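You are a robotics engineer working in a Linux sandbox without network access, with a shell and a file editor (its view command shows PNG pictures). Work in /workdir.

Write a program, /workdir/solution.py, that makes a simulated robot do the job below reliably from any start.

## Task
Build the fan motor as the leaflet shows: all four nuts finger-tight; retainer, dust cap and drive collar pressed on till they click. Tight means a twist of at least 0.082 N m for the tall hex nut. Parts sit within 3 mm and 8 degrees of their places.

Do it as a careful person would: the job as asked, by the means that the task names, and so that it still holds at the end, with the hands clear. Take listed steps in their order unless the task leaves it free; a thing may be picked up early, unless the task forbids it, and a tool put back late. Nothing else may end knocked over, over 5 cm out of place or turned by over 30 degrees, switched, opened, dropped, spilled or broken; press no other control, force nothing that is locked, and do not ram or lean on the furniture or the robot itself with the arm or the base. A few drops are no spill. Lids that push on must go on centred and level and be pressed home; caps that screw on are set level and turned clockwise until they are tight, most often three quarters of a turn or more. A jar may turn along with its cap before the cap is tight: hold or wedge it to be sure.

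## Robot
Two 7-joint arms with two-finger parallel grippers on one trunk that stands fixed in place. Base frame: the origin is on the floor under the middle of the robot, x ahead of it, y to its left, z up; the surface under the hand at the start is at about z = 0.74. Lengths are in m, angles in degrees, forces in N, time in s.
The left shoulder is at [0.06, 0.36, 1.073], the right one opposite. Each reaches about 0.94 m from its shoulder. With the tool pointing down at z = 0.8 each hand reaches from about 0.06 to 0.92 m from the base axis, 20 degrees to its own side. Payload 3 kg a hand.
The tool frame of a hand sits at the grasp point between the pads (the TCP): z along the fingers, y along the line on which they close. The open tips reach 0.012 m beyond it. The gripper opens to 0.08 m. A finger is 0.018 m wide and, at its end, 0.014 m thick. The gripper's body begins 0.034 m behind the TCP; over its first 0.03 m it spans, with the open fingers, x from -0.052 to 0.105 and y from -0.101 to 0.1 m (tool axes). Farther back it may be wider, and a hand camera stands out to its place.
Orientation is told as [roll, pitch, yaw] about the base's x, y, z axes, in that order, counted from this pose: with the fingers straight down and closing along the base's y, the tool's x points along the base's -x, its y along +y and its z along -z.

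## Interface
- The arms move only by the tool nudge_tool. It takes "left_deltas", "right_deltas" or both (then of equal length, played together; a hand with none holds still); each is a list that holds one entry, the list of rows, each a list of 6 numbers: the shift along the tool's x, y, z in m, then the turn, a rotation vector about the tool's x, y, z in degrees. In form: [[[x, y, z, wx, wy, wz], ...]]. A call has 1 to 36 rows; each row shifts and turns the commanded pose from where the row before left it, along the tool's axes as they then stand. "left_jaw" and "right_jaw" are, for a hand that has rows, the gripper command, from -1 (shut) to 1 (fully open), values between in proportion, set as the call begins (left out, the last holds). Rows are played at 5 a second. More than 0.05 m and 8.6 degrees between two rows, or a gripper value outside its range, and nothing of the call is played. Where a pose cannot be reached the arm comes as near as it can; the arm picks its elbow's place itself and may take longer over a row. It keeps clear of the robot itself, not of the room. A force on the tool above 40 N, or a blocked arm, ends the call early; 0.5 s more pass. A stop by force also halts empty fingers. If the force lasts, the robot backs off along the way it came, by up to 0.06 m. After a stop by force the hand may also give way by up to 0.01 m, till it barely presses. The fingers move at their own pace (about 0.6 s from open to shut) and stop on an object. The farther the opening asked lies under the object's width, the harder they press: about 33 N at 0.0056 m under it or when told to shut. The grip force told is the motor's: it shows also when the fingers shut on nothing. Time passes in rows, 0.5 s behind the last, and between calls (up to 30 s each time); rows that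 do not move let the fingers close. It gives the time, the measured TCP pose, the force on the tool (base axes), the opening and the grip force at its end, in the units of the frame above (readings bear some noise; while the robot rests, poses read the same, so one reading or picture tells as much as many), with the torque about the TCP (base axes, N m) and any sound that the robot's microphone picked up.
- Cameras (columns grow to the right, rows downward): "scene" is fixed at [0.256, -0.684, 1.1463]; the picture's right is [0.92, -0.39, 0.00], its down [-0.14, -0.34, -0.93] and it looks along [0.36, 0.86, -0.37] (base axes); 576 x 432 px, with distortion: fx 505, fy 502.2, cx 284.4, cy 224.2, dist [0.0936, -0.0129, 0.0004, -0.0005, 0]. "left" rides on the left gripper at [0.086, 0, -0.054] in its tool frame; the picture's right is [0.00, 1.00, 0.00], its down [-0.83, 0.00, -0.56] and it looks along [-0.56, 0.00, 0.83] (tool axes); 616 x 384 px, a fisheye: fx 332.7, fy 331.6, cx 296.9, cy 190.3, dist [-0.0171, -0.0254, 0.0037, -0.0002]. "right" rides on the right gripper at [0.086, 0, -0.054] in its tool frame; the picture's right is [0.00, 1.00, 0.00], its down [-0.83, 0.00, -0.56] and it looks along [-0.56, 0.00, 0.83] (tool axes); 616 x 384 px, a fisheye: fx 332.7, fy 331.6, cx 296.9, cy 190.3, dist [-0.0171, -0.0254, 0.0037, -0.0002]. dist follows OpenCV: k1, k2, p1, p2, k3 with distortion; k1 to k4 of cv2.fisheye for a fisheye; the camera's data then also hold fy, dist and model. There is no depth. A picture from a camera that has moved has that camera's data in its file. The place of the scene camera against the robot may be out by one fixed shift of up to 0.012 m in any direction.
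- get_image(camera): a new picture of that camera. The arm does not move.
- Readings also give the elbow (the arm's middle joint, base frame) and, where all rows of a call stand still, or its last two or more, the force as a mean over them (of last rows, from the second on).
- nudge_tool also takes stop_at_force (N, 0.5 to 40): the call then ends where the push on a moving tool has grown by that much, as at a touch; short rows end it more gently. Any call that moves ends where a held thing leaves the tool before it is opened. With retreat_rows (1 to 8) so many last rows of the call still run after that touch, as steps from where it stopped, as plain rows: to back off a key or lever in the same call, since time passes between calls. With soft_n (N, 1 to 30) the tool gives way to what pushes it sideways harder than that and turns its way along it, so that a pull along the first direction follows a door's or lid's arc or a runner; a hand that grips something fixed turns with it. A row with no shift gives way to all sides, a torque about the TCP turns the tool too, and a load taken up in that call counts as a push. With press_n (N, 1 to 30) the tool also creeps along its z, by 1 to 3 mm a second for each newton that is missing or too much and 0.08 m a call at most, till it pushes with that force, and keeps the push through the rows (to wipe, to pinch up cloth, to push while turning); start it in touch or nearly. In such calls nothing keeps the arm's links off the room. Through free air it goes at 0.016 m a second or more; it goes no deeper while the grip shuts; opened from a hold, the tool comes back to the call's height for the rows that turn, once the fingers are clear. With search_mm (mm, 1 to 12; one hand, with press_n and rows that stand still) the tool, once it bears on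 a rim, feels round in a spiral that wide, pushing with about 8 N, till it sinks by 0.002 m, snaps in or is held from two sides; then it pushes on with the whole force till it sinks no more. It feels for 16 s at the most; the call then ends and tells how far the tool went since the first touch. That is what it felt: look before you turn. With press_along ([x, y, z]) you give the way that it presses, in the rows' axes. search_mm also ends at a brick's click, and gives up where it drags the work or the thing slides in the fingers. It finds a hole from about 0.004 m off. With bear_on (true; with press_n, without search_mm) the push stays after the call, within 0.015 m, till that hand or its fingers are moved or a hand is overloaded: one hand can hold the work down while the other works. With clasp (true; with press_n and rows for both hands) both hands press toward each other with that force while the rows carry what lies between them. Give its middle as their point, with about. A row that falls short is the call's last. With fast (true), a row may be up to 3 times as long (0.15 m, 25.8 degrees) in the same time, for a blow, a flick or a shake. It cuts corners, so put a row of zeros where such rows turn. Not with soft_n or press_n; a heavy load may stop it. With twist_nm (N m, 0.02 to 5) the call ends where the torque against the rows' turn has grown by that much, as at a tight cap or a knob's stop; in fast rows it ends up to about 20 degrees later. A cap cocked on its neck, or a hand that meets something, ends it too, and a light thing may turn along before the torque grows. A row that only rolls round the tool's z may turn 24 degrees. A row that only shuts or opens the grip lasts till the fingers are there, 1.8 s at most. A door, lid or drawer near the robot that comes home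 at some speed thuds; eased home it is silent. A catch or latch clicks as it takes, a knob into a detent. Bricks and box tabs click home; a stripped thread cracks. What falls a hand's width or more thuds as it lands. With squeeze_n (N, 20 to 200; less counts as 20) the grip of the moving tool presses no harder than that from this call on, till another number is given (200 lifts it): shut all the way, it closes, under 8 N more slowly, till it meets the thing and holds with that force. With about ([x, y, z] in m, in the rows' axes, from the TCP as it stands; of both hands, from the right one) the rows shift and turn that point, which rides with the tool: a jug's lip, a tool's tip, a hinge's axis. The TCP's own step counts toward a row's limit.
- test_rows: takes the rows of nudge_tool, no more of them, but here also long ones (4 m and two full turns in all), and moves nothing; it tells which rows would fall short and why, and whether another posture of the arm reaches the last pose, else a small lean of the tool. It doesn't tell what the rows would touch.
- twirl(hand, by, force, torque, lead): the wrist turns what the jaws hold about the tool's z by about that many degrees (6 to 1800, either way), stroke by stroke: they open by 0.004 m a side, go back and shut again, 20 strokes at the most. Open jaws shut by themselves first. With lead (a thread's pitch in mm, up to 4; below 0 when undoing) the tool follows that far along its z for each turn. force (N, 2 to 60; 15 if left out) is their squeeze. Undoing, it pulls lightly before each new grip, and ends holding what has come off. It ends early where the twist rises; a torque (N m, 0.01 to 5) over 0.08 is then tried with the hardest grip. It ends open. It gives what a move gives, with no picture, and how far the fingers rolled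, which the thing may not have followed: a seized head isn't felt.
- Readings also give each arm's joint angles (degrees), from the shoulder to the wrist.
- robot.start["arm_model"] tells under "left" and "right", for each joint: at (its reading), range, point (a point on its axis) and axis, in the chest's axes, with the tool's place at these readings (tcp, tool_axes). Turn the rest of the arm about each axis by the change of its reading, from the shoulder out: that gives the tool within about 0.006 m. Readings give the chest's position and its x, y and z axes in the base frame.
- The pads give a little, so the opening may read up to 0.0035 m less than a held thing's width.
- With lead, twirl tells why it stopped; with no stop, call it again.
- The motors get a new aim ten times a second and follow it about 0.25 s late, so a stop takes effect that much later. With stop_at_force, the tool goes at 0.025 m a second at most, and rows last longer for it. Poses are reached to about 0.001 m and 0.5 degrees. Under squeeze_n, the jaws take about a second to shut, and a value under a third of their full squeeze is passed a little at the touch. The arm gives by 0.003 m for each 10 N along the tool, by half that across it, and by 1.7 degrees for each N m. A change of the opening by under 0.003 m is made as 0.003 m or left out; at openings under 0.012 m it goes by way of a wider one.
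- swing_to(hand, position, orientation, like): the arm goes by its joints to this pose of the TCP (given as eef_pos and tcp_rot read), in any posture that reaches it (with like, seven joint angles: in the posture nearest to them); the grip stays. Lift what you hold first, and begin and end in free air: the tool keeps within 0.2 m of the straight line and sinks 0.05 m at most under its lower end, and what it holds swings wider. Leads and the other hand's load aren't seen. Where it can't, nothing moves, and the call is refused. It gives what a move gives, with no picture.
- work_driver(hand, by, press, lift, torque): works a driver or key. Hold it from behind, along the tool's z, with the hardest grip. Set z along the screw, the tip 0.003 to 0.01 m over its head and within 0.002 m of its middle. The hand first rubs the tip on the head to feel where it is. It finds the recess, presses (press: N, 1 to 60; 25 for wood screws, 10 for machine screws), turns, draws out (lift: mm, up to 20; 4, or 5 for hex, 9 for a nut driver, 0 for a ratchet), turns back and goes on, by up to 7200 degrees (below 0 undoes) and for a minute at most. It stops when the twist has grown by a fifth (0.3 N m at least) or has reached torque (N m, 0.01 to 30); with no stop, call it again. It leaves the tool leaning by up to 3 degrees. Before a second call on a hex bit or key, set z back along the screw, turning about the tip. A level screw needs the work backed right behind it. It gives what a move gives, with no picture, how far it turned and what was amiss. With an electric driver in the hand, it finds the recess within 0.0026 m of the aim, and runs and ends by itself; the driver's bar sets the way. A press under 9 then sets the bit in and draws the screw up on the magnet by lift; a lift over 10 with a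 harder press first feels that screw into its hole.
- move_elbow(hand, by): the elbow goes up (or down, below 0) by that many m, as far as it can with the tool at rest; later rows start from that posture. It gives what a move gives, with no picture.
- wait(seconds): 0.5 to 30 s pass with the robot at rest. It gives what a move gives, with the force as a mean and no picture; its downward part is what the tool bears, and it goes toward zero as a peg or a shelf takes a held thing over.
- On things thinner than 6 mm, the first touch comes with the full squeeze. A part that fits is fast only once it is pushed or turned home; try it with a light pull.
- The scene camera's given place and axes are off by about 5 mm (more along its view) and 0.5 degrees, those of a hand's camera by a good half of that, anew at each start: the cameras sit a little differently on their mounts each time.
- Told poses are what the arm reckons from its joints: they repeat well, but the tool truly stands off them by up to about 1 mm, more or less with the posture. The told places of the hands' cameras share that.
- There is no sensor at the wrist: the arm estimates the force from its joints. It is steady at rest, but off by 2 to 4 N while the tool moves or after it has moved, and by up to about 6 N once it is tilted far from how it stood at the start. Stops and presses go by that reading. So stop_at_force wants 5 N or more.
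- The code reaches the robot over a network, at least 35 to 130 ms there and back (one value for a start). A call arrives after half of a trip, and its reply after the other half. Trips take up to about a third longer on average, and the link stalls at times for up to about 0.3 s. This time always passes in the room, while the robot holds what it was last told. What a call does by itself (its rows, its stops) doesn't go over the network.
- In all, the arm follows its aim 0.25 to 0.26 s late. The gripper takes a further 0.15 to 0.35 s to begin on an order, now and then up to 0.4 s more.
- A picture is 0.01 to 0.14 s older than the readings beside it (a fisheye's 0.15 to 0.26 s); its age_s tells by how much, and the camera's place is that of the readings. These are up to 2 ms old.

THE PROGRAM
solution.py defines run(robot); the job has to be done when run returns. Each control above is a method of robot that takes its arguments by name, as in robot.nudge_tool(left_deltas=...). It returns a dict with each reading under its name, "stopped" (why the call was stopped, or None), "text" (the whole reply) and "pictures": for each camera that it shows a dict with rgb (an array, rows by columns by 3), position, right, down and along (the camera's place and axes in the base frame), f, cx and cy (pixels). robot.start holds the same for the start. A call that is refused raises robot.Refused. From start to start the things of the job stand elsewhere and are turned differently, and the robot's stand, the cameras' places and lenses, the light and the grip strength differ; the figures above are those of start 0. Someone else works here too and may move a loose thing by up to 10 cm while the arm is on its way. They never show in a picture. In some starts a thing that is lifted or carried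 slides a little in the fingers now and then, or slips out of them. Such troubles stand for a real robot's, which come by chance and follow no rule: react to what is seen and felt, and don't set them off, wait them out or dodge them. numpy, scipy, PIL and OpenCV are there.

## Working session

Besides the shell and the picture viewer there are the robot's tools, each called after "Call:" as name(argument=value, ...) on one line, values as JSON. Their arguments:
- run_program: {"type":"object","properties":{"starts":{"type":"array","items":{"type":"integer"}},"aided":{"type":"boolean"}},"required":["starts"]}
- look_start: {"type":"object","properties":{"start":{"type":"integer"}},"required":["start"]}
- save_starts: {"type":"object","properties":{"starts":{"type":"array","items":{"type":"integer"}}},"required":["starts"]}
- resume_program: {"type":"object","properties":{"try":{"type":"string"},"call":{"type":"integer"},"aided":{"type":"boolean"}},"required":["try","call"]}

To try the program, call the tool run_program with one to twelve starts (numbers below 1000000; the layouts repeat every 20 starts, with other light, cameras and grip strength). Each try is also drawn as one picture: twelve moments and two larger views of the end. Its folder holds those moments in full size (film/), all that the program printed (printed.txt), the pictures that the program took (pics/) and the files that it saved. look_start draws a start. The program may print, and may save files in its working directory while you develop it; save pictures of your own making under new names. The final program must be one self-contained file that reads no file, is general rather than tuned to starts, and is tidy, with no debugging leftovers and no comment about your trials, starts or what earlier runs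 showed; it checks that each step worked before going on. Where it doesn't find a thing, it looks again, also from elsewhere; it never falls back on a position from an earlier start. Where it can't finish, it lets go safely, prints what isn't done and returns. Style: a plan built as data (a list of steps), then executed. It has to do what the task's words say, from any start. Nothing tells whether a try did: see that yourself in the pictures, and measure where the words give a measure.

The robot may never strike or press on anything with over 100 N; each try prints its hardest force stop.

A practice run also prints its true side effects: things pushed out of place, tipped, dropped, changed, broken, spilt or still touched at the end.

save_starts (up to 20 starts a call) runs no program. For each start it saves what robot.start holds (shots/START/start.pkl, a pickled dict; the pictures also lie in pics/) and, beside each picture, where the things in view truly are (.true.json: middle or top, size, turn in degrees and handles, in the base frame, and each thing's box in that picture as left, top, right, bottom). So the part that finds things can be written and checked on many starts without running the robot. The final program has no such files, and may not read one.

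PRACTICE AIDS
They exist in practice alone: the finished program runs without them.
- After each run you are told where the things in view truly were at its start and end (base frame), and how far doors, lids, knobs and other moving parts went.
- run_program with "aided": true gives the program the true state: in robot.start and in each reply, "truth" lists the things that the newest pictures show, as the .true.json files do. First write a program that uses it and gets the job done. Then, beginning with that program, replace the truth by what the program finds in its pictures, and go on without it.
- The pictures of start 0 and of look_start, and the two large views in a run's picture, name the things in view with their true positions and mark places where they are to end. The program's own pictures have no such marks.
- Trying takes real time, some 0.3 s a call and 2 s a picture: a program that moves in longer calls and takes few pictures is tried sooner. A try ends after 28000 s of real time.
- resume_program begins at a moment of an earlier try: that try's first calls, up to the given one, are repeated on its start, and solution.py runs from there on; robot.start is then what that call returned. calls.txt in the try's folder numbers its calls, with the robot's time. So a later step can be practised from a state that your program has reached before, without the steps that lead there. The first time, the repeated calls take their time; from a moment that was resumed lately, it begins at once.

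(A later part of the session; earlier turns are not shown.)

View /workdir/x.png

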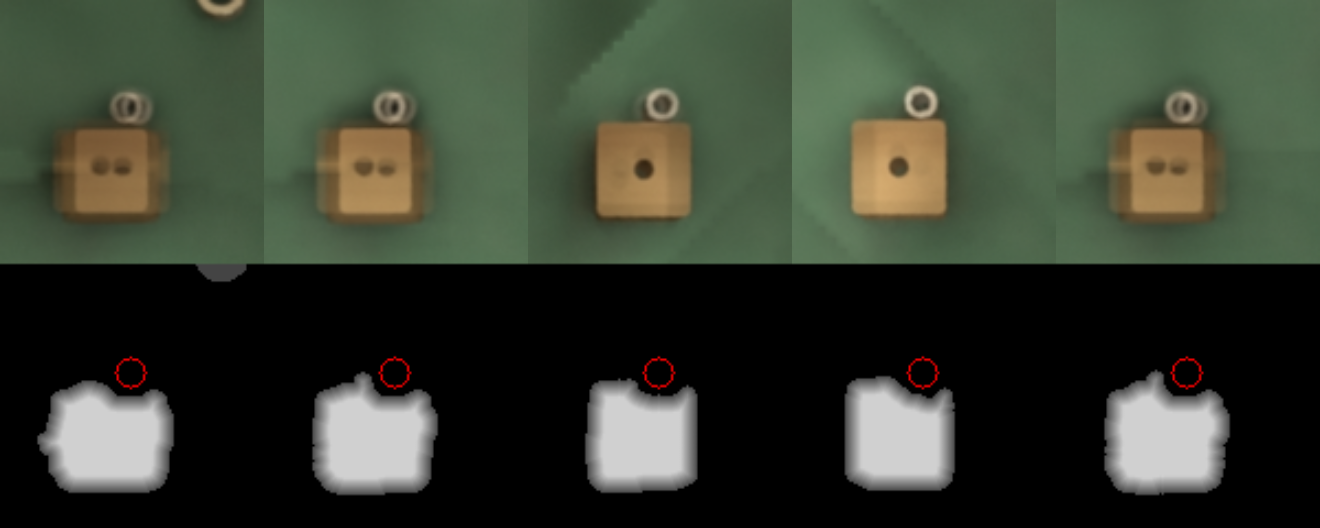

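```bash
cd /workdir; ls; wc -l src/*.py; cat devsol.py; cat lab.py
```

```text
__pycache__
data.py
dev.py
devsol.py
ed1.py
ex.py
fit.py
lab.py
m1.py
m2.py
m3.py
m4.py
m5.py
m6.py
m7.py
m8.py
m9.py
pics
rep.py
runs
shots
sl.sh
solution.py
src
src_030
src_031
src_033
start0
t1.py
t10.py
t11.py
t12.py
t13.py
t14.py
t15.py
t16.py
t17.py
t18.py
t19.py
t2.py
t20.py
t21.py
t22.py
t3.py
t4.py
t5.py
t6.py
t7.py
t8.py
t9.py
tl.sh
v
x.pkl
x.png
  182 src/a_geometry.py
   70 src/b_shapes.py
  167 src/c_vision.py
  171 src/d_hand.py
  200 src/e_bench.py
  112 src/f_room.py
  106 src/g_motor.py
  585 src/h_fitter.py
 1593 total
import sys
sys.path.insert(0, '/workdir')
import lab
def run(robot):
    lab.main(robot)
"""development helpers (not part of the solution)"""
import glob,pickle,time,os,sys,json
for f in sorted(glob.glob('/workdir/src/*.py')): exec(compile(open(f).read(),f,'exec'))
np.set_printoptions(precision=2,suppress=True,linewidth=200)
LOG=None
def log(*a):
    global LOG
    LOG=LOG or open('log.txt','w'); print(*a,file=LOG,flush=True)
class Tap:
    """logs every call"""
    def __init__(s,r): 
        s.r=r; s.lastmove=0; s.truth=None; s.start=dict(r.start); s.Refused=r.Refused; s.n=0; s.t0=time.time()
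        if len(s.start.get('pictures',{}))<3: s.start['pictures']=load('/workdir/shots/0/start.pkl')['pictures']
    def __getattr__(s,name):
        def f(**k):
            r=getattr(s.r,name)(**k); s.n+=1
            if name=='nudge_tool': s.lastmove=s.n
            if r.get('truth') and name=='get_image': s.truth=r['truth']
            if name not in('get_image','test_rows'):
                for h in('left','right'):
                    if h+'_deltas' in k or k.get('hand')==h:
                        o={a:(round(b,2) if isinstance(b,float) else b) for a,b in k.items() if not a.endswith('deltas') and a!='hand'}
                        ex=[(a+': '+str(v))[:200] for a,v in r.items() if not a.startswith(('left_','right_','chest')) and a not in('t','text','stopped','truth','pictures') and 'joints allow' not in a and 'stops so far' not in a]
                        log(' #%d'%s.n,h[0],name if name!='nudge_tool' else '',np.round(np.array(r[h+'_eef_pos'])*1000,1).tolist(),r[h+'_tcp_rot'],'F',r[h+'_contact_force'],'Mz',r[h+'_moment'][2],'o',round(r[h+'_opening']*1000,1),r[h+'_finger_force'],o or '',ex or '')
            return r
        return f
def overlay(view,bodies,others=(),r=None,size=400,at=None):
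    uv=np.vstack([view.outline(b,[o for o in list(others)+list(bodies) if o is not b])[1] for b in bodies]) if bodies else np.zeros((0,2))
    if at is not None: m=np.round(view.project(at))
    elif len(uv): m=np.round((uv.min(0)+uv.max(0))/2)
    else: m=np.array([308,192.]); r=r or 190
    r=r or int((uv.max(0)-uv.min(0)).max()/2+12)
    im=cv2.getRectSubPix(np.ascontiguousarray(view.rgb),(2*r+1,2*r+1),(float(m[0]),float(m[1])))
    im=cv2.resize((255*(im/255.)**.7).astype(np.uint8),(size,size),interpolation=cv2.INTER_CUBIC); k=size/(2*r+1)
    for u in ((uv-m+r+.5)*k-.5): cv2.circle(im,(int(round(u[0])),int(round(u[1]))),1,(255,0,255),-1)
    return np.ascontiguousarray(im[::-1,::-1])
from dev import sheet
def dump(name,obj): pickle.dump(obj,open(name,'wb'))
def load(name): return pickle.load(open(name,'rb'))
def _gs(s): d=dict(s.__dict__); d.pop('robot',None); d['reply']={k:v for k,v in d['reply'].items() if k!='pictures'}; return d
Hand.__getstate__=_gs
def _vg(s): d=dict(s.__dict__); d.pop('tones',None); d.pop('colours',None); return d
def _vs(s,d): s.__dict__.update(d); s.tones=cv2.GaussianBlur(np.sqrt(s.rgb.astype(np.float32)+8),(0,0),0.7)
View.__getstate__=_vg; View.__setstate__=_vs
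def ps(p): return f'{p.p} r{rotvec(p.R)}'
SHOWN=[]; NSHOW=[0]; TAP=[None]; NKEEP=Counter()
def show(tag,view,bodies,others=(),r=None):
    try: im=overlay(view,bodies,others,r,size=260)
    except Exception as e: log('show failed',e); return
    NSHOW[0]+=1; n=TAP[0].n if TAP[0] else 0
    if len(SHOWN)==24: SHOWN.clear()
    cv2.putText(im,f'#{n} {tag}',(3,14),cv2.FONT_HERSHEY_SIMPLEX,0.5,(255,255,0),1,cv2.LINE_AA); SHOWN.append(im)
    ims=SHOWN+[np.zeros_like(im)]*(-len(SHOWN)%6)
    k=(NSHOW[0]-1)//24
    cv2.imwrite(f'ov{k:02d}.jpg',np.vstack([np.hstack(ims[i:i+6]) for i in range(0,len(ims),6)])[:,:,::-1],[1,88])
    os.makedirs('vw',exist_ok=True); dump(f'vw/{n}_{tag.replace(" ","_")}.pkl',(view,bodies,list(others)))
    log('   [ov%02d]'%k)
def keep(tag,obj):
    NKEEP[tag]+=1; dump(f'{tag}{NKEEP[tag]}.pkl',obj)
def checkpoint(fitter):
    k=len(fitter.motor.built); dump(f'ck{k}.pkl',(fitter,TAP[0].lastmove)); log('CK',k,TAP[0].lastmove)
def main(robot):
    tap=TAP[0]=Tap(robot)
    if os.path.exists('/workdir/resume.txt'):
        fitter,n=load(open('/workdir/resume.txt').read().strip()); tap.n=n
        for h in fitter.hands: h.robot=tap
        fitter.prepare=lambda:None
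        globals()['Fitter']=lambda r:fitter
        Fitter0.__getstate__=lambda s:{k:v for k,v in s.__dict__.items() if k!='prepare'}
        Fitter0.__reduce__=lambda s:(mkfitter,(),s.__getstate__())
    run(tap)
Fitter0=Fitter
def mkfitter(): return Fitter0.__new__(Fitter0)
def _ms(s,d): s.__dict__.update(d); s.__dict__.setdefault('stand',s.pose)
Motor.__setstate__=_ms
def _hs(s,d):
    s.__dict__.update(d); s.__dict__.setdefault('missed',[]); s.__dict__.setdefault('mat_colour',np.float32([-0.28,-0.22,4.7]))
Hand.__setstate__=_hs
```

```bash
cd /workdir; cat src/a_geometry.py src/b_shapes.py
```

```text
from collections import Counter
from contextlib import suppress
from dataclasses import dataclass
from functools import cached_property, lru_cache
from itertools import islice, product

import cv2
import numpy as np
from scipy.spatial.transform import Rotation

# ---------------------------------------------------------------- geometry (mm, degrees)

UP = np.array([0.0, 0.0, 1.0])
FINGERS_DOWN = np.diag([-1.0, 1.0, -1.0])


def vec(x=0.0, y=0.0, z=0.0):
    return np.array([x, y, z], float)


def unit(v):
    return v / (np.linalg.norm(v, axis=-1, keepdims=True) + 1e-12)


def turn(x=0.0, y=0.0, z=0.0):
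    """The matrix of a rotation vector."""
    return Rotation.from_rotvec([x, y, z], degrees=True).as_matrix()


def rotvec(R):
    return Rotation.from_matrix(R).as_rotvec(degrees=True)


def wrap(angle, period=360.0):
    return (angle + period / 2) % period - period / 2


def heading(v):
    return np.degrees(np.arctan2(v[1], v[0]))


def tool(yaw, lean=0.0):
    """Tool axes with the fingers down; a positive lean lifts the camera's side."""
    return turn(z=yaw) @ turn(y=lean) @ FINGERS_DOWN


class Pose:
    def __init__(self, p=(0, 0, 0), R=None):
        self.p = np.array(p, float)
        self.R = np.eye(3) if R is None else np.array(R, float)

    def __mul__(self, other):
        return Pose(self.out(other.p), self.R @ other.R)

    def inverse(self):
        return Pose(-self.R.T @ self.p, self.R.T)

    def out(self, points):
        return np.asarray(points, float) @ self.R.T + self.p

    def into(self, points):
        return (np.asarray(points, float) - self.p) @ self.R

    def moved(self, shift):
        return Pose(self.p + shift, self.R)

    @property
    def yaw(self):
        return heading(self.R[:, 1]) - 90

    @property
    def tilt(self):
        return np.degrees(np.arccos(np.clip(self.R[2, 2], -1, 1)))


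def circle(radius, count, x=0.0, y=0.0):
    a = np.arange(count) * 2 * np.pi / count
    return np.c_[x + radius * np.cos(a), y + radius * np.sin(a)]


class Prism:
    """A convex outline with round holes, drawn out from z0 to z1.

    `show` names the edges that a camera can rely on: t(op), b(ottom), s(ides), h(oles).
    """

    def __init__(self, outline, z0, z1, holes=(), show="tbsh"):
        self.outline, self.z0, self.z1, self.holes, self.show = np.array(outline, float), z0, z1, holes, show
        along = np.roll(self.outline, -1, 0) - self.outline
        self.normals = unit(np.c_[along[:, 1], -along[:, 0]])
        self.limits = (self.normals * self.outline).sum(1)
        loops = [(self.outline, z) for key, z in (("t", z1), ("b", z0)) if key in show]
        loops += [(circle(r, 24, x, y), z1) for x, y, r in holes if "h" in show]
        self.rim = [self._sample(*loop) for loop in loops]
        self.corners = np.vstack([np.c_[self.outline, np.full(len(self.outline), z)] for z in (z0, z1)])

    def moved(self, x, y, z, show):
        holes = [(a + x, b + y, r) for a, b, r in self.holes]
        return Prism(self.outline + (x, y), self.z0 + z, self.z1 + z, holes, self.show if show else "")

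    @staticmethod
    def _sample(outline, z):
        """Points along a loop, each with its direction."""
        points, directions = [], []
        for before, a, b in zip(np.roll(outline, 1, 0), outline, np.roll(outline, -1, 0)):
            length = np.linalg.norm(b - a)
            if length < 4:
                points.append(a)
                directions.append(b - before)
            else:
                count = int(max(5, length / 3))
                points += [a + (b - a) * (k + 1) / (count + 1) for k in range(count)]
                directions += [b - a] * count
        return np.c_[points, np.full(len(points), z), unit(np.array(directions)), np.zeros(len(points))]

    def edges(self, eye):
        """Rows of point and direction on the edges, as they lie for a camera at eye."""
        rows = list(self.rim)
        if "s" in self.show:
            middle, spokes = self.outline.mean(0) - eye[:2], self.outline - eye[:2]
            bearing = np.arctan2(middle[0] * spokes[:, 1] - middle[1] * spokes[:, 0], spokes @ middle)
            heights = np.linspace(self.z0, self.z1, int(np.clip((self.z1 - self.z0) / 1.5, 2, 16)) + 2)[1:-1]
            for corner in self.outline if len(self.outline) == 6 else self.outline[[bearing.argmin(), bearing.argmax()]]:
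                rows.append(np.array([[*corner, z, 0, 0, 1] for z in heights]))
        return rows

    def blocks(self, points, eye, skin=0.15):
        """Which of the lines from points to eye run through the solid."""
        ray = eye - points
        ray[np.abs(ray) < 1e-9] = 1e-9
        a, b = (self.z0 + skin - points[:, 2]) / ray[:, 2], (self.z1 - skin - points[:, 2]) / ray[:, 2]
        rate = ray[:, :2] @ self.normals.T
        cross = (self.limits - skin - points[:, :2] @ self.normals.T) / np.where(rate == 0, 1e-9, rate)
        enter = np.maximum(np.maximum(np.minimum(a, b), 0), np.where(rate < 0, cross, -1).max(1))
        leave = np.minimum(np.minimum(np.maximum(a, b), 1), np.where(rate >= 0, cross, 2).min(1))
        hit = leave > enter
        for x, y, r in self.holes:
            ends = [np.hypot(*(points[:, :2] + ray[:, :2] * t[:, None] - (x, y)).T) for t in (enter, leave)]
            hit &= np.maximum(*ends) > r + skin
        return hit


def tube(radius, z0, z1, bore=0.0, at=(0.0, 0.0), show="tbsh"):
    return Prism(circle(radius, 40, *at), z0, z1, [(*at, bore)] if bore else (), show)


def slab(half_x, half_y, corner, z0, z1, holes=(), show="tbsh"):
    arc = np.linspace(0, np.pi / 2, 5)
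    outline = [(sx * (half_x - corner) + corner * np.cos(a + k * np.pi / 2),
                sy * (half_y - corner) + corner * np.sin(a + k * np.pi / 2))
               for k, (sx, sy) in enumerate(((1, 1), (-1, 1), (-1, -1), (1, -1))) for a in arc]
    return Prism(outline, z0, z1, holes, show)


def box(x0, x1, y0, y1, z0, z1, show=""):
    (x0, x1), (y0, y1) = sorted((x0, x1)), sorted((y0, y1))
    return Prism([(x1, y1), (x0, y1), (x0, y0), (x1, y0)], z0, z1, show=show)


class Body:
    """Prisms at a pose."""

    def __init__(self, prisms, pose):
        self.prisms, self.pose = prisms, pose

    @property
    def corners(self):
        return self.pose.out(np.vstack([prism.corners for prism in self.prisms]))

    def hides(self, points, eye, skin=0.15):
        points, eye = self.pose.into(points), self.pose.into(eye)
        hidden = np.zeros(len(points), bool)
        for prism in self.prisms:
            hidden |= prism.blocks(points, eye, skin)
        return hidden

    def edges(self, eye):
        """The points and directions of the edges that the body doesn't hide itself."""
        rows = np.vstack([row for prism in self.prisms for row in prism.edges(self.pose.into(eye))])
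        points = self.pose.out(rows[:, :3])
        seen = ~self.hides(points, eye)
        return points[seen], rows[seen, 3:] @ self.pose.R.T
# ---------------------------------------------------------------- the parts of the motor, and the hand

STUD_PITCH, STUD_TOP, SHAFT_LENGTH = 23.2, 75.6, 106.1
STUDS = [(x * STUD_PITCH, y * STUD_PITCH) for x, y in ((1, 1), (-1, -1), (1, -1), (-1, 1))]
TIP = 12.0  # how far the fingertips reach beyond the TCP


@dataclass
class Kind:
    prisms: list        # its shape, with z up from its foot
    colour: tuple       # as View.colours tells it
    count: int
    width: float        # between the fingers
    middle: float       # the height of the middle of its bulk
    tips: float         # the height of the fingertips when it is held for fitting
    period: float = 0   # the turn after which it looks the same; 0 if it is round
    lying: float = 0    # its tilt when it has fallen over; 0 if it is too flat for that


def seat(floor):
    """The ring that holds a bush and its felt ring, on a plate whose top is at floor."""
    return [tube(14.9, floor, floor + 6.4, 12.3, show="b"), tube(12.3, floor, floor + 3.4, 7.3, show="")]


METAL, BLACK = (0.31, 0.15, 0.35), (0.29, 0.13, -0.8)
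KINDS = {
    "base": Kind([slab(29.2, 58.3, 6.4, 0, 4.7, [(0, 47.1, 3.05), (0, -47.1, 3.05)], "th"), *seat(4.7),
                  *[tube(5.8, 4.7, 23.2, at=at, show="ts") for at in STUDS],
                  *[tube(2.5, 23.2, STUD_TOP, at=at, show="") for at in STUDS]], METAL, 1, 58.4, 3, 1, 180),
    "stator": Kind([slab(29.15, 29.15, 6.2, 8.3, 25.8, [(*at, 2.7) for at in STUDS]),
                    tube(26, 25.8, 33.5, 17.5, show=""), tube(26, 0, 8.3, 17.5, show="")], BLACK, 1, 58.3, 25, 14, 90),
    "bell": Kind([slab(29.2, 29.2, 6.2, 0, 4.9, [(*at, 2.75) for at in STUDS], "tbh"), *seat(4.9)], METAL, 1, 58.4, 3, 0.5, 90),
    "rotor": Kind([tube(16.3, 20.5, 35.7), tube(4.0, 0, 20.5, show="s"), tube(3.95, 35.7, SHAFT_LENGTH, show="ts")],
                  METAL, 1, 8, 28, 85, lying=100),
    "retainer": Kind([tube(14.85, 0.3, 9.6, 5.05)], METAL, 1, 29.7, 5, 4),
    "cap": Kind([tube(14.85, 0.5, 9.6, 4.7)], (-0.25, 0.7, -0.1), 1, 29.7, 5, 4),
    "felt ring": Kind([tube(11.55, 0.5, 8.6, 7.3)], (0.33, 0.04, 0.55), 2, 23.2, 4.5, 3),
    "washer": Kind([tube(9.4, 0.3, 3.4, 4.7)], (1.02, 0.02, -0.15), 1, 18.8, 2, -1),
    "collar": Kind([tube(10.05, 0.4, 9.7, 4.1)], (0.86, -0.5, 0.05), 1, 19.9, 5, 3),
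    "bush": Kind([tube(7.0, 0.4, 13.5, 4.1)], (0.56, -0.38, -0.1), 2, 14, 7, 8.3, lying=90),
    "spacer": Kind([tube(7.1, 0.4, 13.1, 4.1)], (0.31, 0.11, 0.5), 1, 14, 6.7, 5, lying=90),
    "sleeve": Kind([tube(5.9, 0.4, 18.5, 2.75)], BLACK, 4, 11.8, 9.4, 9, lying=90),
    "nut": Kind([Prism(circle(7.05, 6), 0, 12.0, [(0, 0, 2.55)])], METAL, 4, 12.2, 6, 5, 60, lying=90),
}


class Part(Body):
    def __init__(self, name, pose):
        super().__init__(KINDS[name].prisms, pose)
        self.name, self.kind = name, KINDS[name]
        self.score = 1.0  # how well it fitted the pictures

    @property
    def middle(self):
        return self.pose.out([0, 0, self.kind.middle])

    @property
    def radius(self):
        return float(np.linalg.norm(self.prisms[0].outline, axis=1).max())

    def resting(self, spot, floor):
        """Its pose, turned as it is, with its middle over this spot and its lowest point on this floor."""
        return self.pose.moved([*(spot[:2] - self.middle[:2]), floor - min(self.corners[:, 2].min(), self.pose.p[2])])


def finger_shapes(opening):
    """The two fingers in tool axes."""
    gap = opening / 2
    return [shape for side in (-1, 1) for shape in (box(-9, 9, side * gap, side * (gap + 14.5), -10, TIP),
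                                                    box(-10.5, 10.5, side * (gap + 4), side * (gap + 27), -36, -10))]
```

```bash
cd /workdir; cat src/c_vision.py src/d_hand.py
```

```text
# ---------------------------------------------------------------- pictures, and fitting shapes to them

def disc(radius):
    return cv2.getStructuringElement(cv2.MORPH_ELLIPSE, (2 * int(radius) + 1,) * 2)


class View:
    """A picture of a hand camera, placed by the hand's pose and the camera's mount."""

    def __init__(self, picture, hand):
        self.rgb, self.hand, self.tcp = picture["rgb"], hand, hand.pose
        self.focal = np.array([picture["f"], picture["fy"]], float)
        self.centre = np.array([picture["cx"], picture["cy"]], float)
        self.dist = np.array(picture["dist"], float)
        self.fingers = Body(finger_shapes(hand.opening), self.tcp)
        self.tones = cv2.GaussianBlur(np.sqrt(self.rgb.astype(np.float32) + 8), (0, 0), 0.7)

    @property
    def camera(self):
        return self.tcp * self.hand.mount

    @property
    def raw_colours(self):
        """Redness, blueness and lightness of each pixel, as logarithms."""
        red, green, blue = np.moveaxis(2 * np.log(self.tones), -1, 0)
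        return np.dstack([red - green, blue - green, (red + green + blue) / 3])

    def greenest(self):
        """The raw colour of the greenest tenth of the picture."""
        colours = cv2.blur(self.raw_colours, (9, 9)).reshape(-1, 3)
        return np.median(colours[np.argsort(colours[:, :2].max(1))[:len(colours) // 10]], axis=0)

    @cached_property
    def colours(self):
        """The colours counted from the mat's, which rids them of the camera's cast and exposure."""
        colours, usual = self.raw_colours, self.hand.mat_colour
        mat = np.linalg.norm(colours[..., :2] - usual[:2], axis=-1) < 0.14
        return colours - (np.median(colours[mat], axis=0) if mat.mean() > 0.02 else usual)

    def project(self, points):
        local = self.camera.into(points)
        radius = np.hypot(local[..., 0], local[..., 1]) + 1e-9
        angle = np.minimum(np.arctan2(radius, local[..., 2]), 1.4)
        bent = angle * np.polyval([*self.dist[::-1], 1], angle ** 2)
        return local[..., :2] * (bent / radius)[..., None] * self.focal + self.centre

    def rays(self, pixels):
        flat = (np.asarray(pixels, float) - self.centre) / self.focal
        bent = np.linalg.norm(flat, axis=-1, keepdims=True) + 1e-9
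        angle = bent
        for _ in range(8):
            angle = np.minimum(bent / np.polyval([*self.dist[::-1], 1], angle ** 2), 1.4)
        return np.concatenate([flat / bent * np.sin(angle), np.cos(angle)], -1) @ self.camera.R.T

    def on_level(self, pixels, z):
        rays, eye = self.rays(pixels), self.camera.p
        return eye + rays * (z - eye[2]) / np.minimum(rays[..., 2:], -0.05)

    def holds(self, pixels, border=4):
        size = np.array(self.rgb.shape[1::-1])
        inside = ((pixels > border) & (pixels < size - 1 - border)).all(-1)
        return inside & (np.linalg.norm((pixels - self.centre) / self.focal, axis=-1) < 0.93)

    def shows(self, point):
        return self.holds(self.project(point), 25) and not self.fingers.hides(point[None], self.camera.p, -6)[0]

    def cover(self, bodies, margin=0):
        """An image that is 1 where these bodies show."""
        image = np.zeros(self.rgb.shape[:2], np.float32)
        for body in bodies:
            for prism in body.prisms:
                cv2.fillConvexPoly(image, cv2.convexHull(np.int32(np.round(self.project(body.pose.out(prism.corners))))), 1)
        return cv2.dilate(image, disc(margin))

    def outline(self, body, others=()):
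        """The body's edge points in sight: in space, in the picture, and their normals there."""
        eye = self.camera.p
        points, directions = body.edges(eye)
        pixels = self.project(points)
        seen = self.holds(pixels)
        for other in (self.fingers, *others):
            seen &= ~other.hides(points, eye, skin=-0.4)
        along = unit(self.project(points + 0.1 * directions) - pixels)
        return points[seen], pixels[seen], np.c_[-along[:, 1], along[:, 0]][seen]

    def steps(self, pixels, normals):
        """How sharply the colour changes across the normals at these pixels."""
        along = np.stack([-normals[..., 1], normals[..., 0]], -1)
        change = sum(sample(self.tones, pixels + k * along + normals / 2)
                     - sample(self.tones, pixels + k * along - normals / 2) for k in (-1, 0, 1))
        return np.linalg.norm(change, axis=-1) / 3

    def nearest_edges(self, pixels, normals, reach):
        """How far along each normal the likeliest edge lies, and how clear it is (0 to 1)."""
        offsets = np.arange(-reach, reach + 0.01, 0.25)
        steps = self.steps(pixels[:, None] + offsets[:, None] * normals[:, None], normals[:, None])
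        left, middle, right = steps[:, :-2], steps[:, 1:-1], steps[:, 2:]
        peaks = middle * ((middle >= left) & (middle >= right))
        best = np.arange(len(pixels)), (peaks * np.exp(-(offsets[1:-1] / reach) ** 2)).argmax(1)
        fine = (left - right)[best] / np.minimum(2 * (left - 2 * middle + right)[best], -1e-6)
        return offsets[1:-1][best[1]] + 0.25 * np.clip(fine, -1, 1), np.clip((peaks[best] - 0.1) / 0.4, 0, 1)


def sample(image, pixels):
    grid = pixels.reshape(len(pixels), -1, 2).astype(np.float32)
    values = cv2.remap(image, grid[..., 0], grid[..., 1], cv2.INTER_LINEAR, borderMode=cv2.BORDER_REPLICATE)
    return values.reshape(pixels.shape[:-1] + image.shape[2:])


def sweep(views, body, shifts, others=()):
    """Move the body by the one of these shifts that lays its edges best on the pictures' edges."""
    total, count = np.zeros(len(shifts)), 1
    for view in views:
        points, _, normals = view.outline(body, others)
        if len(points):
            every = len(points) // 120 + 1
            points, normals = points[::every], normals[::every]
            pixels = view.project(shifts[:, None] + points)
            steps = view.steps(pixels, normals[None])
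            total += (steps / (steps + 0.4)).sum(1)
            count += len(points)
    body.pose = body.pose.moved(shifts[total.argmax()])
    return total.max() / count


def grid(reach, step, first=(1, 0, 0), second=(0, 1, 0)):
    ticks = np.arange(-round(reach / step), round(reach / step) + 1) * step
    return np.array([a * np.array(first) + b * np.array(second) for a in ticks for b in ticks], float)


def fit(views, body, sigma, others=(), reaches=(4, 3, 2, 1.5), axes=np.eye(3), guess=None, mount=None):
    """Bring the body's edges onto the pictures' edges; give the share of them that is met.

    sigma tells how far the pose may stray from guess: three shifts, then three turns, in `axes`.
    With mount (six such figures), the mount of the views' camera is fitted too.
    """
    guess, hand, share = guess or body.pose, views[0].hand, 0.0
    stiffness = 0.6 / np.r_[sigma, mount if mount else []]
    for reach in reaches:
        slopes, misses, clear = [], [], []
        for view in views:
            points, pixels, normals = view.outline(body, others)
            if not len(points):
                continue
            miss, weight = view.nearest_edges(pixels, normals, reach + 0.25)
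            pull = np.stack([((view.project(points + 0.01 * e) - pixels) * normals).sum(1) / 0.01 for e in np.eye(3)], 1)
            columns = [pull @ axes, np.radians(np.cross(points - body.pose.p, pull)) @ axes]
            if mount:
                columns += [-pull @ view.tcp.R, -np.radians(np.cross(points - view.camera.p, pull)) @ view.tcp.R]
            slopes.append(np.hstack(columns))
            misses.append(miss)
            clear.append(weight)
        if not slopes:
            return 0.0
        slopes, misses, clear = np.vstack(slopes), np.concatenate(misses), np.concatenate(clear)
        strayed = np.r_[(body.pose.p - guess.p) @ axes, rotvec(body.pose.R @ guess.R.T) @ axes]
        if mount:
            strayed = np.r_[strayed, hand.mount.p - hand.told_mount.p, rotvec(hand.mount.R @ hand.told_mount.R.T)]
        step = np.zeros(len(strayed))
        for _ in range(8):
            weighted = slopes.T * (clear / (1 + ((misses - slopes @ step) / (reach / 3)) ** 2))
            step = np.linalg.solve(weighted @ slopes + np.diag(stiffness ** 2), weighted @ misses - stiffness ** 2 * strayed)
        body.pose = Pose(body.pose.p + axes @ step[:3], turn(*axes @ step[3:6]) @ body.pose.R)
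        if mount:
            hand.mount = Pose(hand.mount.p + step[6:9], turn(*step[9:]) @ hand.mount.R)
        share = float(np.mean(np.minimum(2 * clear, 1) * (np.abs(misses - slopes @ step) < 0.8)))
    return share
# ---------------------------------------------------------------- one arm with its gripper and camera

class Trouble(Exception):
    """The job can't go on."""


class Dropped(Trouble):
    """The part that a hand held is gone from its fingers."""

    def __init__(self, part):
        super().__init__(f"the {part.name} slipped from the fingers")
        self.part = part


class Hand:
    MAX_ROWS = 36
    STILL = [[0.0] * 6]

    def __init__(self, robot, name):
        self.robot, self.name, self.reply = robot, name, robot.start
        self.side = 1 if name == "left" else -1
        self.shoulder = 1000 * np.array(robot.start["chest position"]) + vec(60, 360 * self.side)
        self.home = Pose(self.shoulder + vec(400, 140 * self.side, -70), tool(0))
        self.aim, self.missed = self.pose, []  # where it was last sent, and the grasps that it failed to get to
        self.load, self.width = None, 0.0  # the part that it holds, with its pose in tool axes, and its width
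        self.origin = None  # the hand's pose and the part's, where that was taken
        self.steady = self.clicked = False  # whether the load has kept its place, and whether a click was heard
        picture = robot.start["pictures"][name]
        axes = Rotation.from_matrix(np.c_[picture["right"], picture["down"], picture["along"]]).as_matrix()
        self.told_mount = self.pose.inverse() * Pose(1000 * np.array(picture["position"]), axes)
        self.mount, self.mat_colour = self.told_mount, None  # its camera's true place, and how that sees the mat

    def read(self, what):
        return np.array(self.reply[f"{self.name}_{what}"], float)

    @property
    def pose(self):
        R = Rotation.from_euler("xyz", self.read("tcp_rot"), degrees=True).as_matrix()
        return Pose(1000 * self.read("eef_pos"), R @ FINGERS_DOWN)

    @property
    def opening(self):
        return 1000 * float(self.read("opening"))

    @property
    def force(self):
        return self.read("contact_force")

    @property
    def slack(self):
        return self.read("finger_force") < 0.4

    @property
    def twisted(self):
        """Whether the upper arm has wound itself up against the shoulder, which spoils the reach."""
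        return abs(self.read("joint angles")[2]) > 55

    @property
    def carried(self):
        """The load, where it is now."""
        return Part(self.load.name, self.pose * self.load.pose)

    @property
    def carrying(self):
        return [self.carried] if self.load else []

    def easiest_yaw(self, point):
        """The yaw at which the wrist is in the middle of its range."""
        return heading(point - self.shoulder) - 45 * self.side

    def angles(self, pose):
        """The yaw, counted the way the wrist can turn, and the lean."""
        easiest = self.easiest_yaw(pose.p)
        return easiest + wrap(pose.yaw - easiest), np.degrees(np.arctan2(pose.R[2, 0], -pose.R[2, 2]))

    def stretch(self, pose):
        return np.linalg.norm(pose.out([0, 0, -210]) - self.shoulder)

    def may_reach(self, pose, stretch=795, twist=158):
        """A quick guess at whether the pose is neither too near, too far, nor beyond the turn of the wrist."""
        cramped = np.linalg.norm((pose.out([0, 0, -210]) - self.shoulder)[:2]) < 320
        tried = any(np.linalg.norm(pose.p - other.p) < 12 and np.linalg.norm(pose.R - other.R) < 0.3 for other in self.missed)
        return not (cramped or tried) and self.stretch(pose) < stretch and abs(self.angles(pose)[0] - self.easiest_yaw(pose.p)) < twist

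    def between(self, start, goal, share):
        yaw, lean = (1 - share) * np.array(self.angles(start)) + share * np.array(self.angles(goal))
        return Pose(start.p + share * (goal.p - start.p), tool(yaw, lean))

    def reaches(self, pose):
        """Whether the arm can come to this pose from where it is."""
        above = pose.moved(vec(z=110))
        path = [self.aim, *(self.between(self.aim, above, share) for share in np.linspace(0, 1, 9)[1:]), pose]
        rows = [row for start, goal in zip(path, path[1:]) for row in self.rows(start, goal, 1000, 90)]
        return "every row is in reach" in self.robot.test_rows(**{f"{self.name}_deltas": [rows]})["text"]

    @staticmethod
    def rows(start, goal, pace, swing=8):
        """Even steps from start to goal, as nudge_tool takes them."""
        shift, spin = goal.p - start.p, rotvec(start.R.T @ goal.R)
        count = int(max(1, np.ceil(np.linalg.norm(shift) / pace), np.ceil(np.linalg.norm(spin) / swing)))
        return [[*map(float, shift @ start.R @ turn(*spin * k / count) / count / 1000), *map(float, spin / count)]
                for k in range(count)]

    def play(self, rows, opening=None, **options):
        """Play rows till they end or something stops them; tell whether they ended."""
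        if opening is not None:
            options[f"{self.name}_jaw"] = float(np.clip(opening / 40 - 1, -1, 1))
        for first in range(0, len(rows), self.MAX_ROWS):
            self.reply = self.robot.nudge_tool(**{f"{self.name}_deltas": [rows[first:first + self.MAX_ROWS]]}, **options)
            self.clicked |= "snap" in str(self.reply.get("heard"))
            if self.load and (self.opening < self.width - 7 or "left the tool" in str(self.reply["stopped"]) and self.slack):
                self.lose_load()
            if self.reply["stopped"]:
                return False
        return True

    def lose_load(self):
        part, self.load, self.aim = self.carried, None, self.pose
        log('DROPPED', part.name, self.pose.p, self.opening)  #DBG
        self.jaws(min(80, self.width + 7))
        raise Dropped(part)

    def go(self, *goals, pace=35.0, rest=0, **options):
        """Pass through the goals at pace mm a row, then stand still for `rest` rows."""
        rows = [row for start, goal in zip((self.aim, *goals), goals) for row in self.rows(start, goal, pace)]
        ended = self.play(rows + self.STILL * rest, **options)
        self.aim = goals[-1] if goals else self.aim
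        if not ended or "out of reach" in self.reply["text"]:
            self.take_stock()
        if self.load and "left the tool" in str(self.reply["stopped"]):  # it is still there: a soft part gave way
            return self.go(*goals[-1:], pace=pace, rest=rest, **{key: options[key] for key in options.keys() - {"opening"}})
        return ended

    def untwist(self):
        """Swing the elbow back into the upright plane through shoulder and hand, which has to be at home."""
        bearing = self.side * float(heading(self.home.p - self.shoulder))
        with suppress(self.robot.Refused):
            self.reply = self.robot.swing_to(hand=self.name, position=(self.home.p / 1000).tolist(), orientation=[0, 0, 0],
                                             like=[-bearing, -20, 0, 145, 0, 55, -bearing])
        self.take_stock()

    def take_stock(self):
        """Count the next move from where the tool is, rather than from where it was sent."""
        strayed = np.linalg.norm(rotvec(self.pose.R @ self.aim.R.T)) > 0.7
        self.aim = Pose(self.pose.p, self.pose.R if strayed else self.aim.R)

    def shift(self, offset, **options):
        return self.go(self.aim.moved(offset), **options)

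    def roll(self, angle, wait=0, **options):
        """Turn about the tool's z, clockwise from above, after standing still for `wait` rows."""
        count = int(abs(angle) / 20.5) + 1
        self.play(self.STILL * wait + [[0, 0, 0, 0, 0, float(angle) / count]] * count, **options)
        self.aim = Pose(self.aim.p, self.aim.R @ turn(z=angle))

    def settle(self, goal, tolerance=0.25, tries=3):
        """Come to a goal close by exactly. The joints stick, so each correction starts with a little hop."""
        aim = goal
        for _ in range(tries):
            self.go(aim.moved(vec(z=2.5)), aim, rest=2)
            miss, twist = goal.p - self.pose.p, wrap(goal.yaw - self.pose.yaw)
            if np.linalg.norm(miss[:2]) < tolerance and abs(miss[2]) < 0.9 and abs(twist) < 1.2 * tolerance:
                break
            aim = Pose(self.aim.p + 0.8 * miss, turn(z=0.8 * twist) @ self.aim.R)
        self.aim = Pose(goal.p, turn(z=goal.yaw - self.aim.yaw) @ self.aim.R)

    def jaws(self, opening):
        self.go(rest=5, opening=opening)

    def look(self):
        return View(self.robot.get_image(camera=self.name)["pictures"][self.name], self)
```

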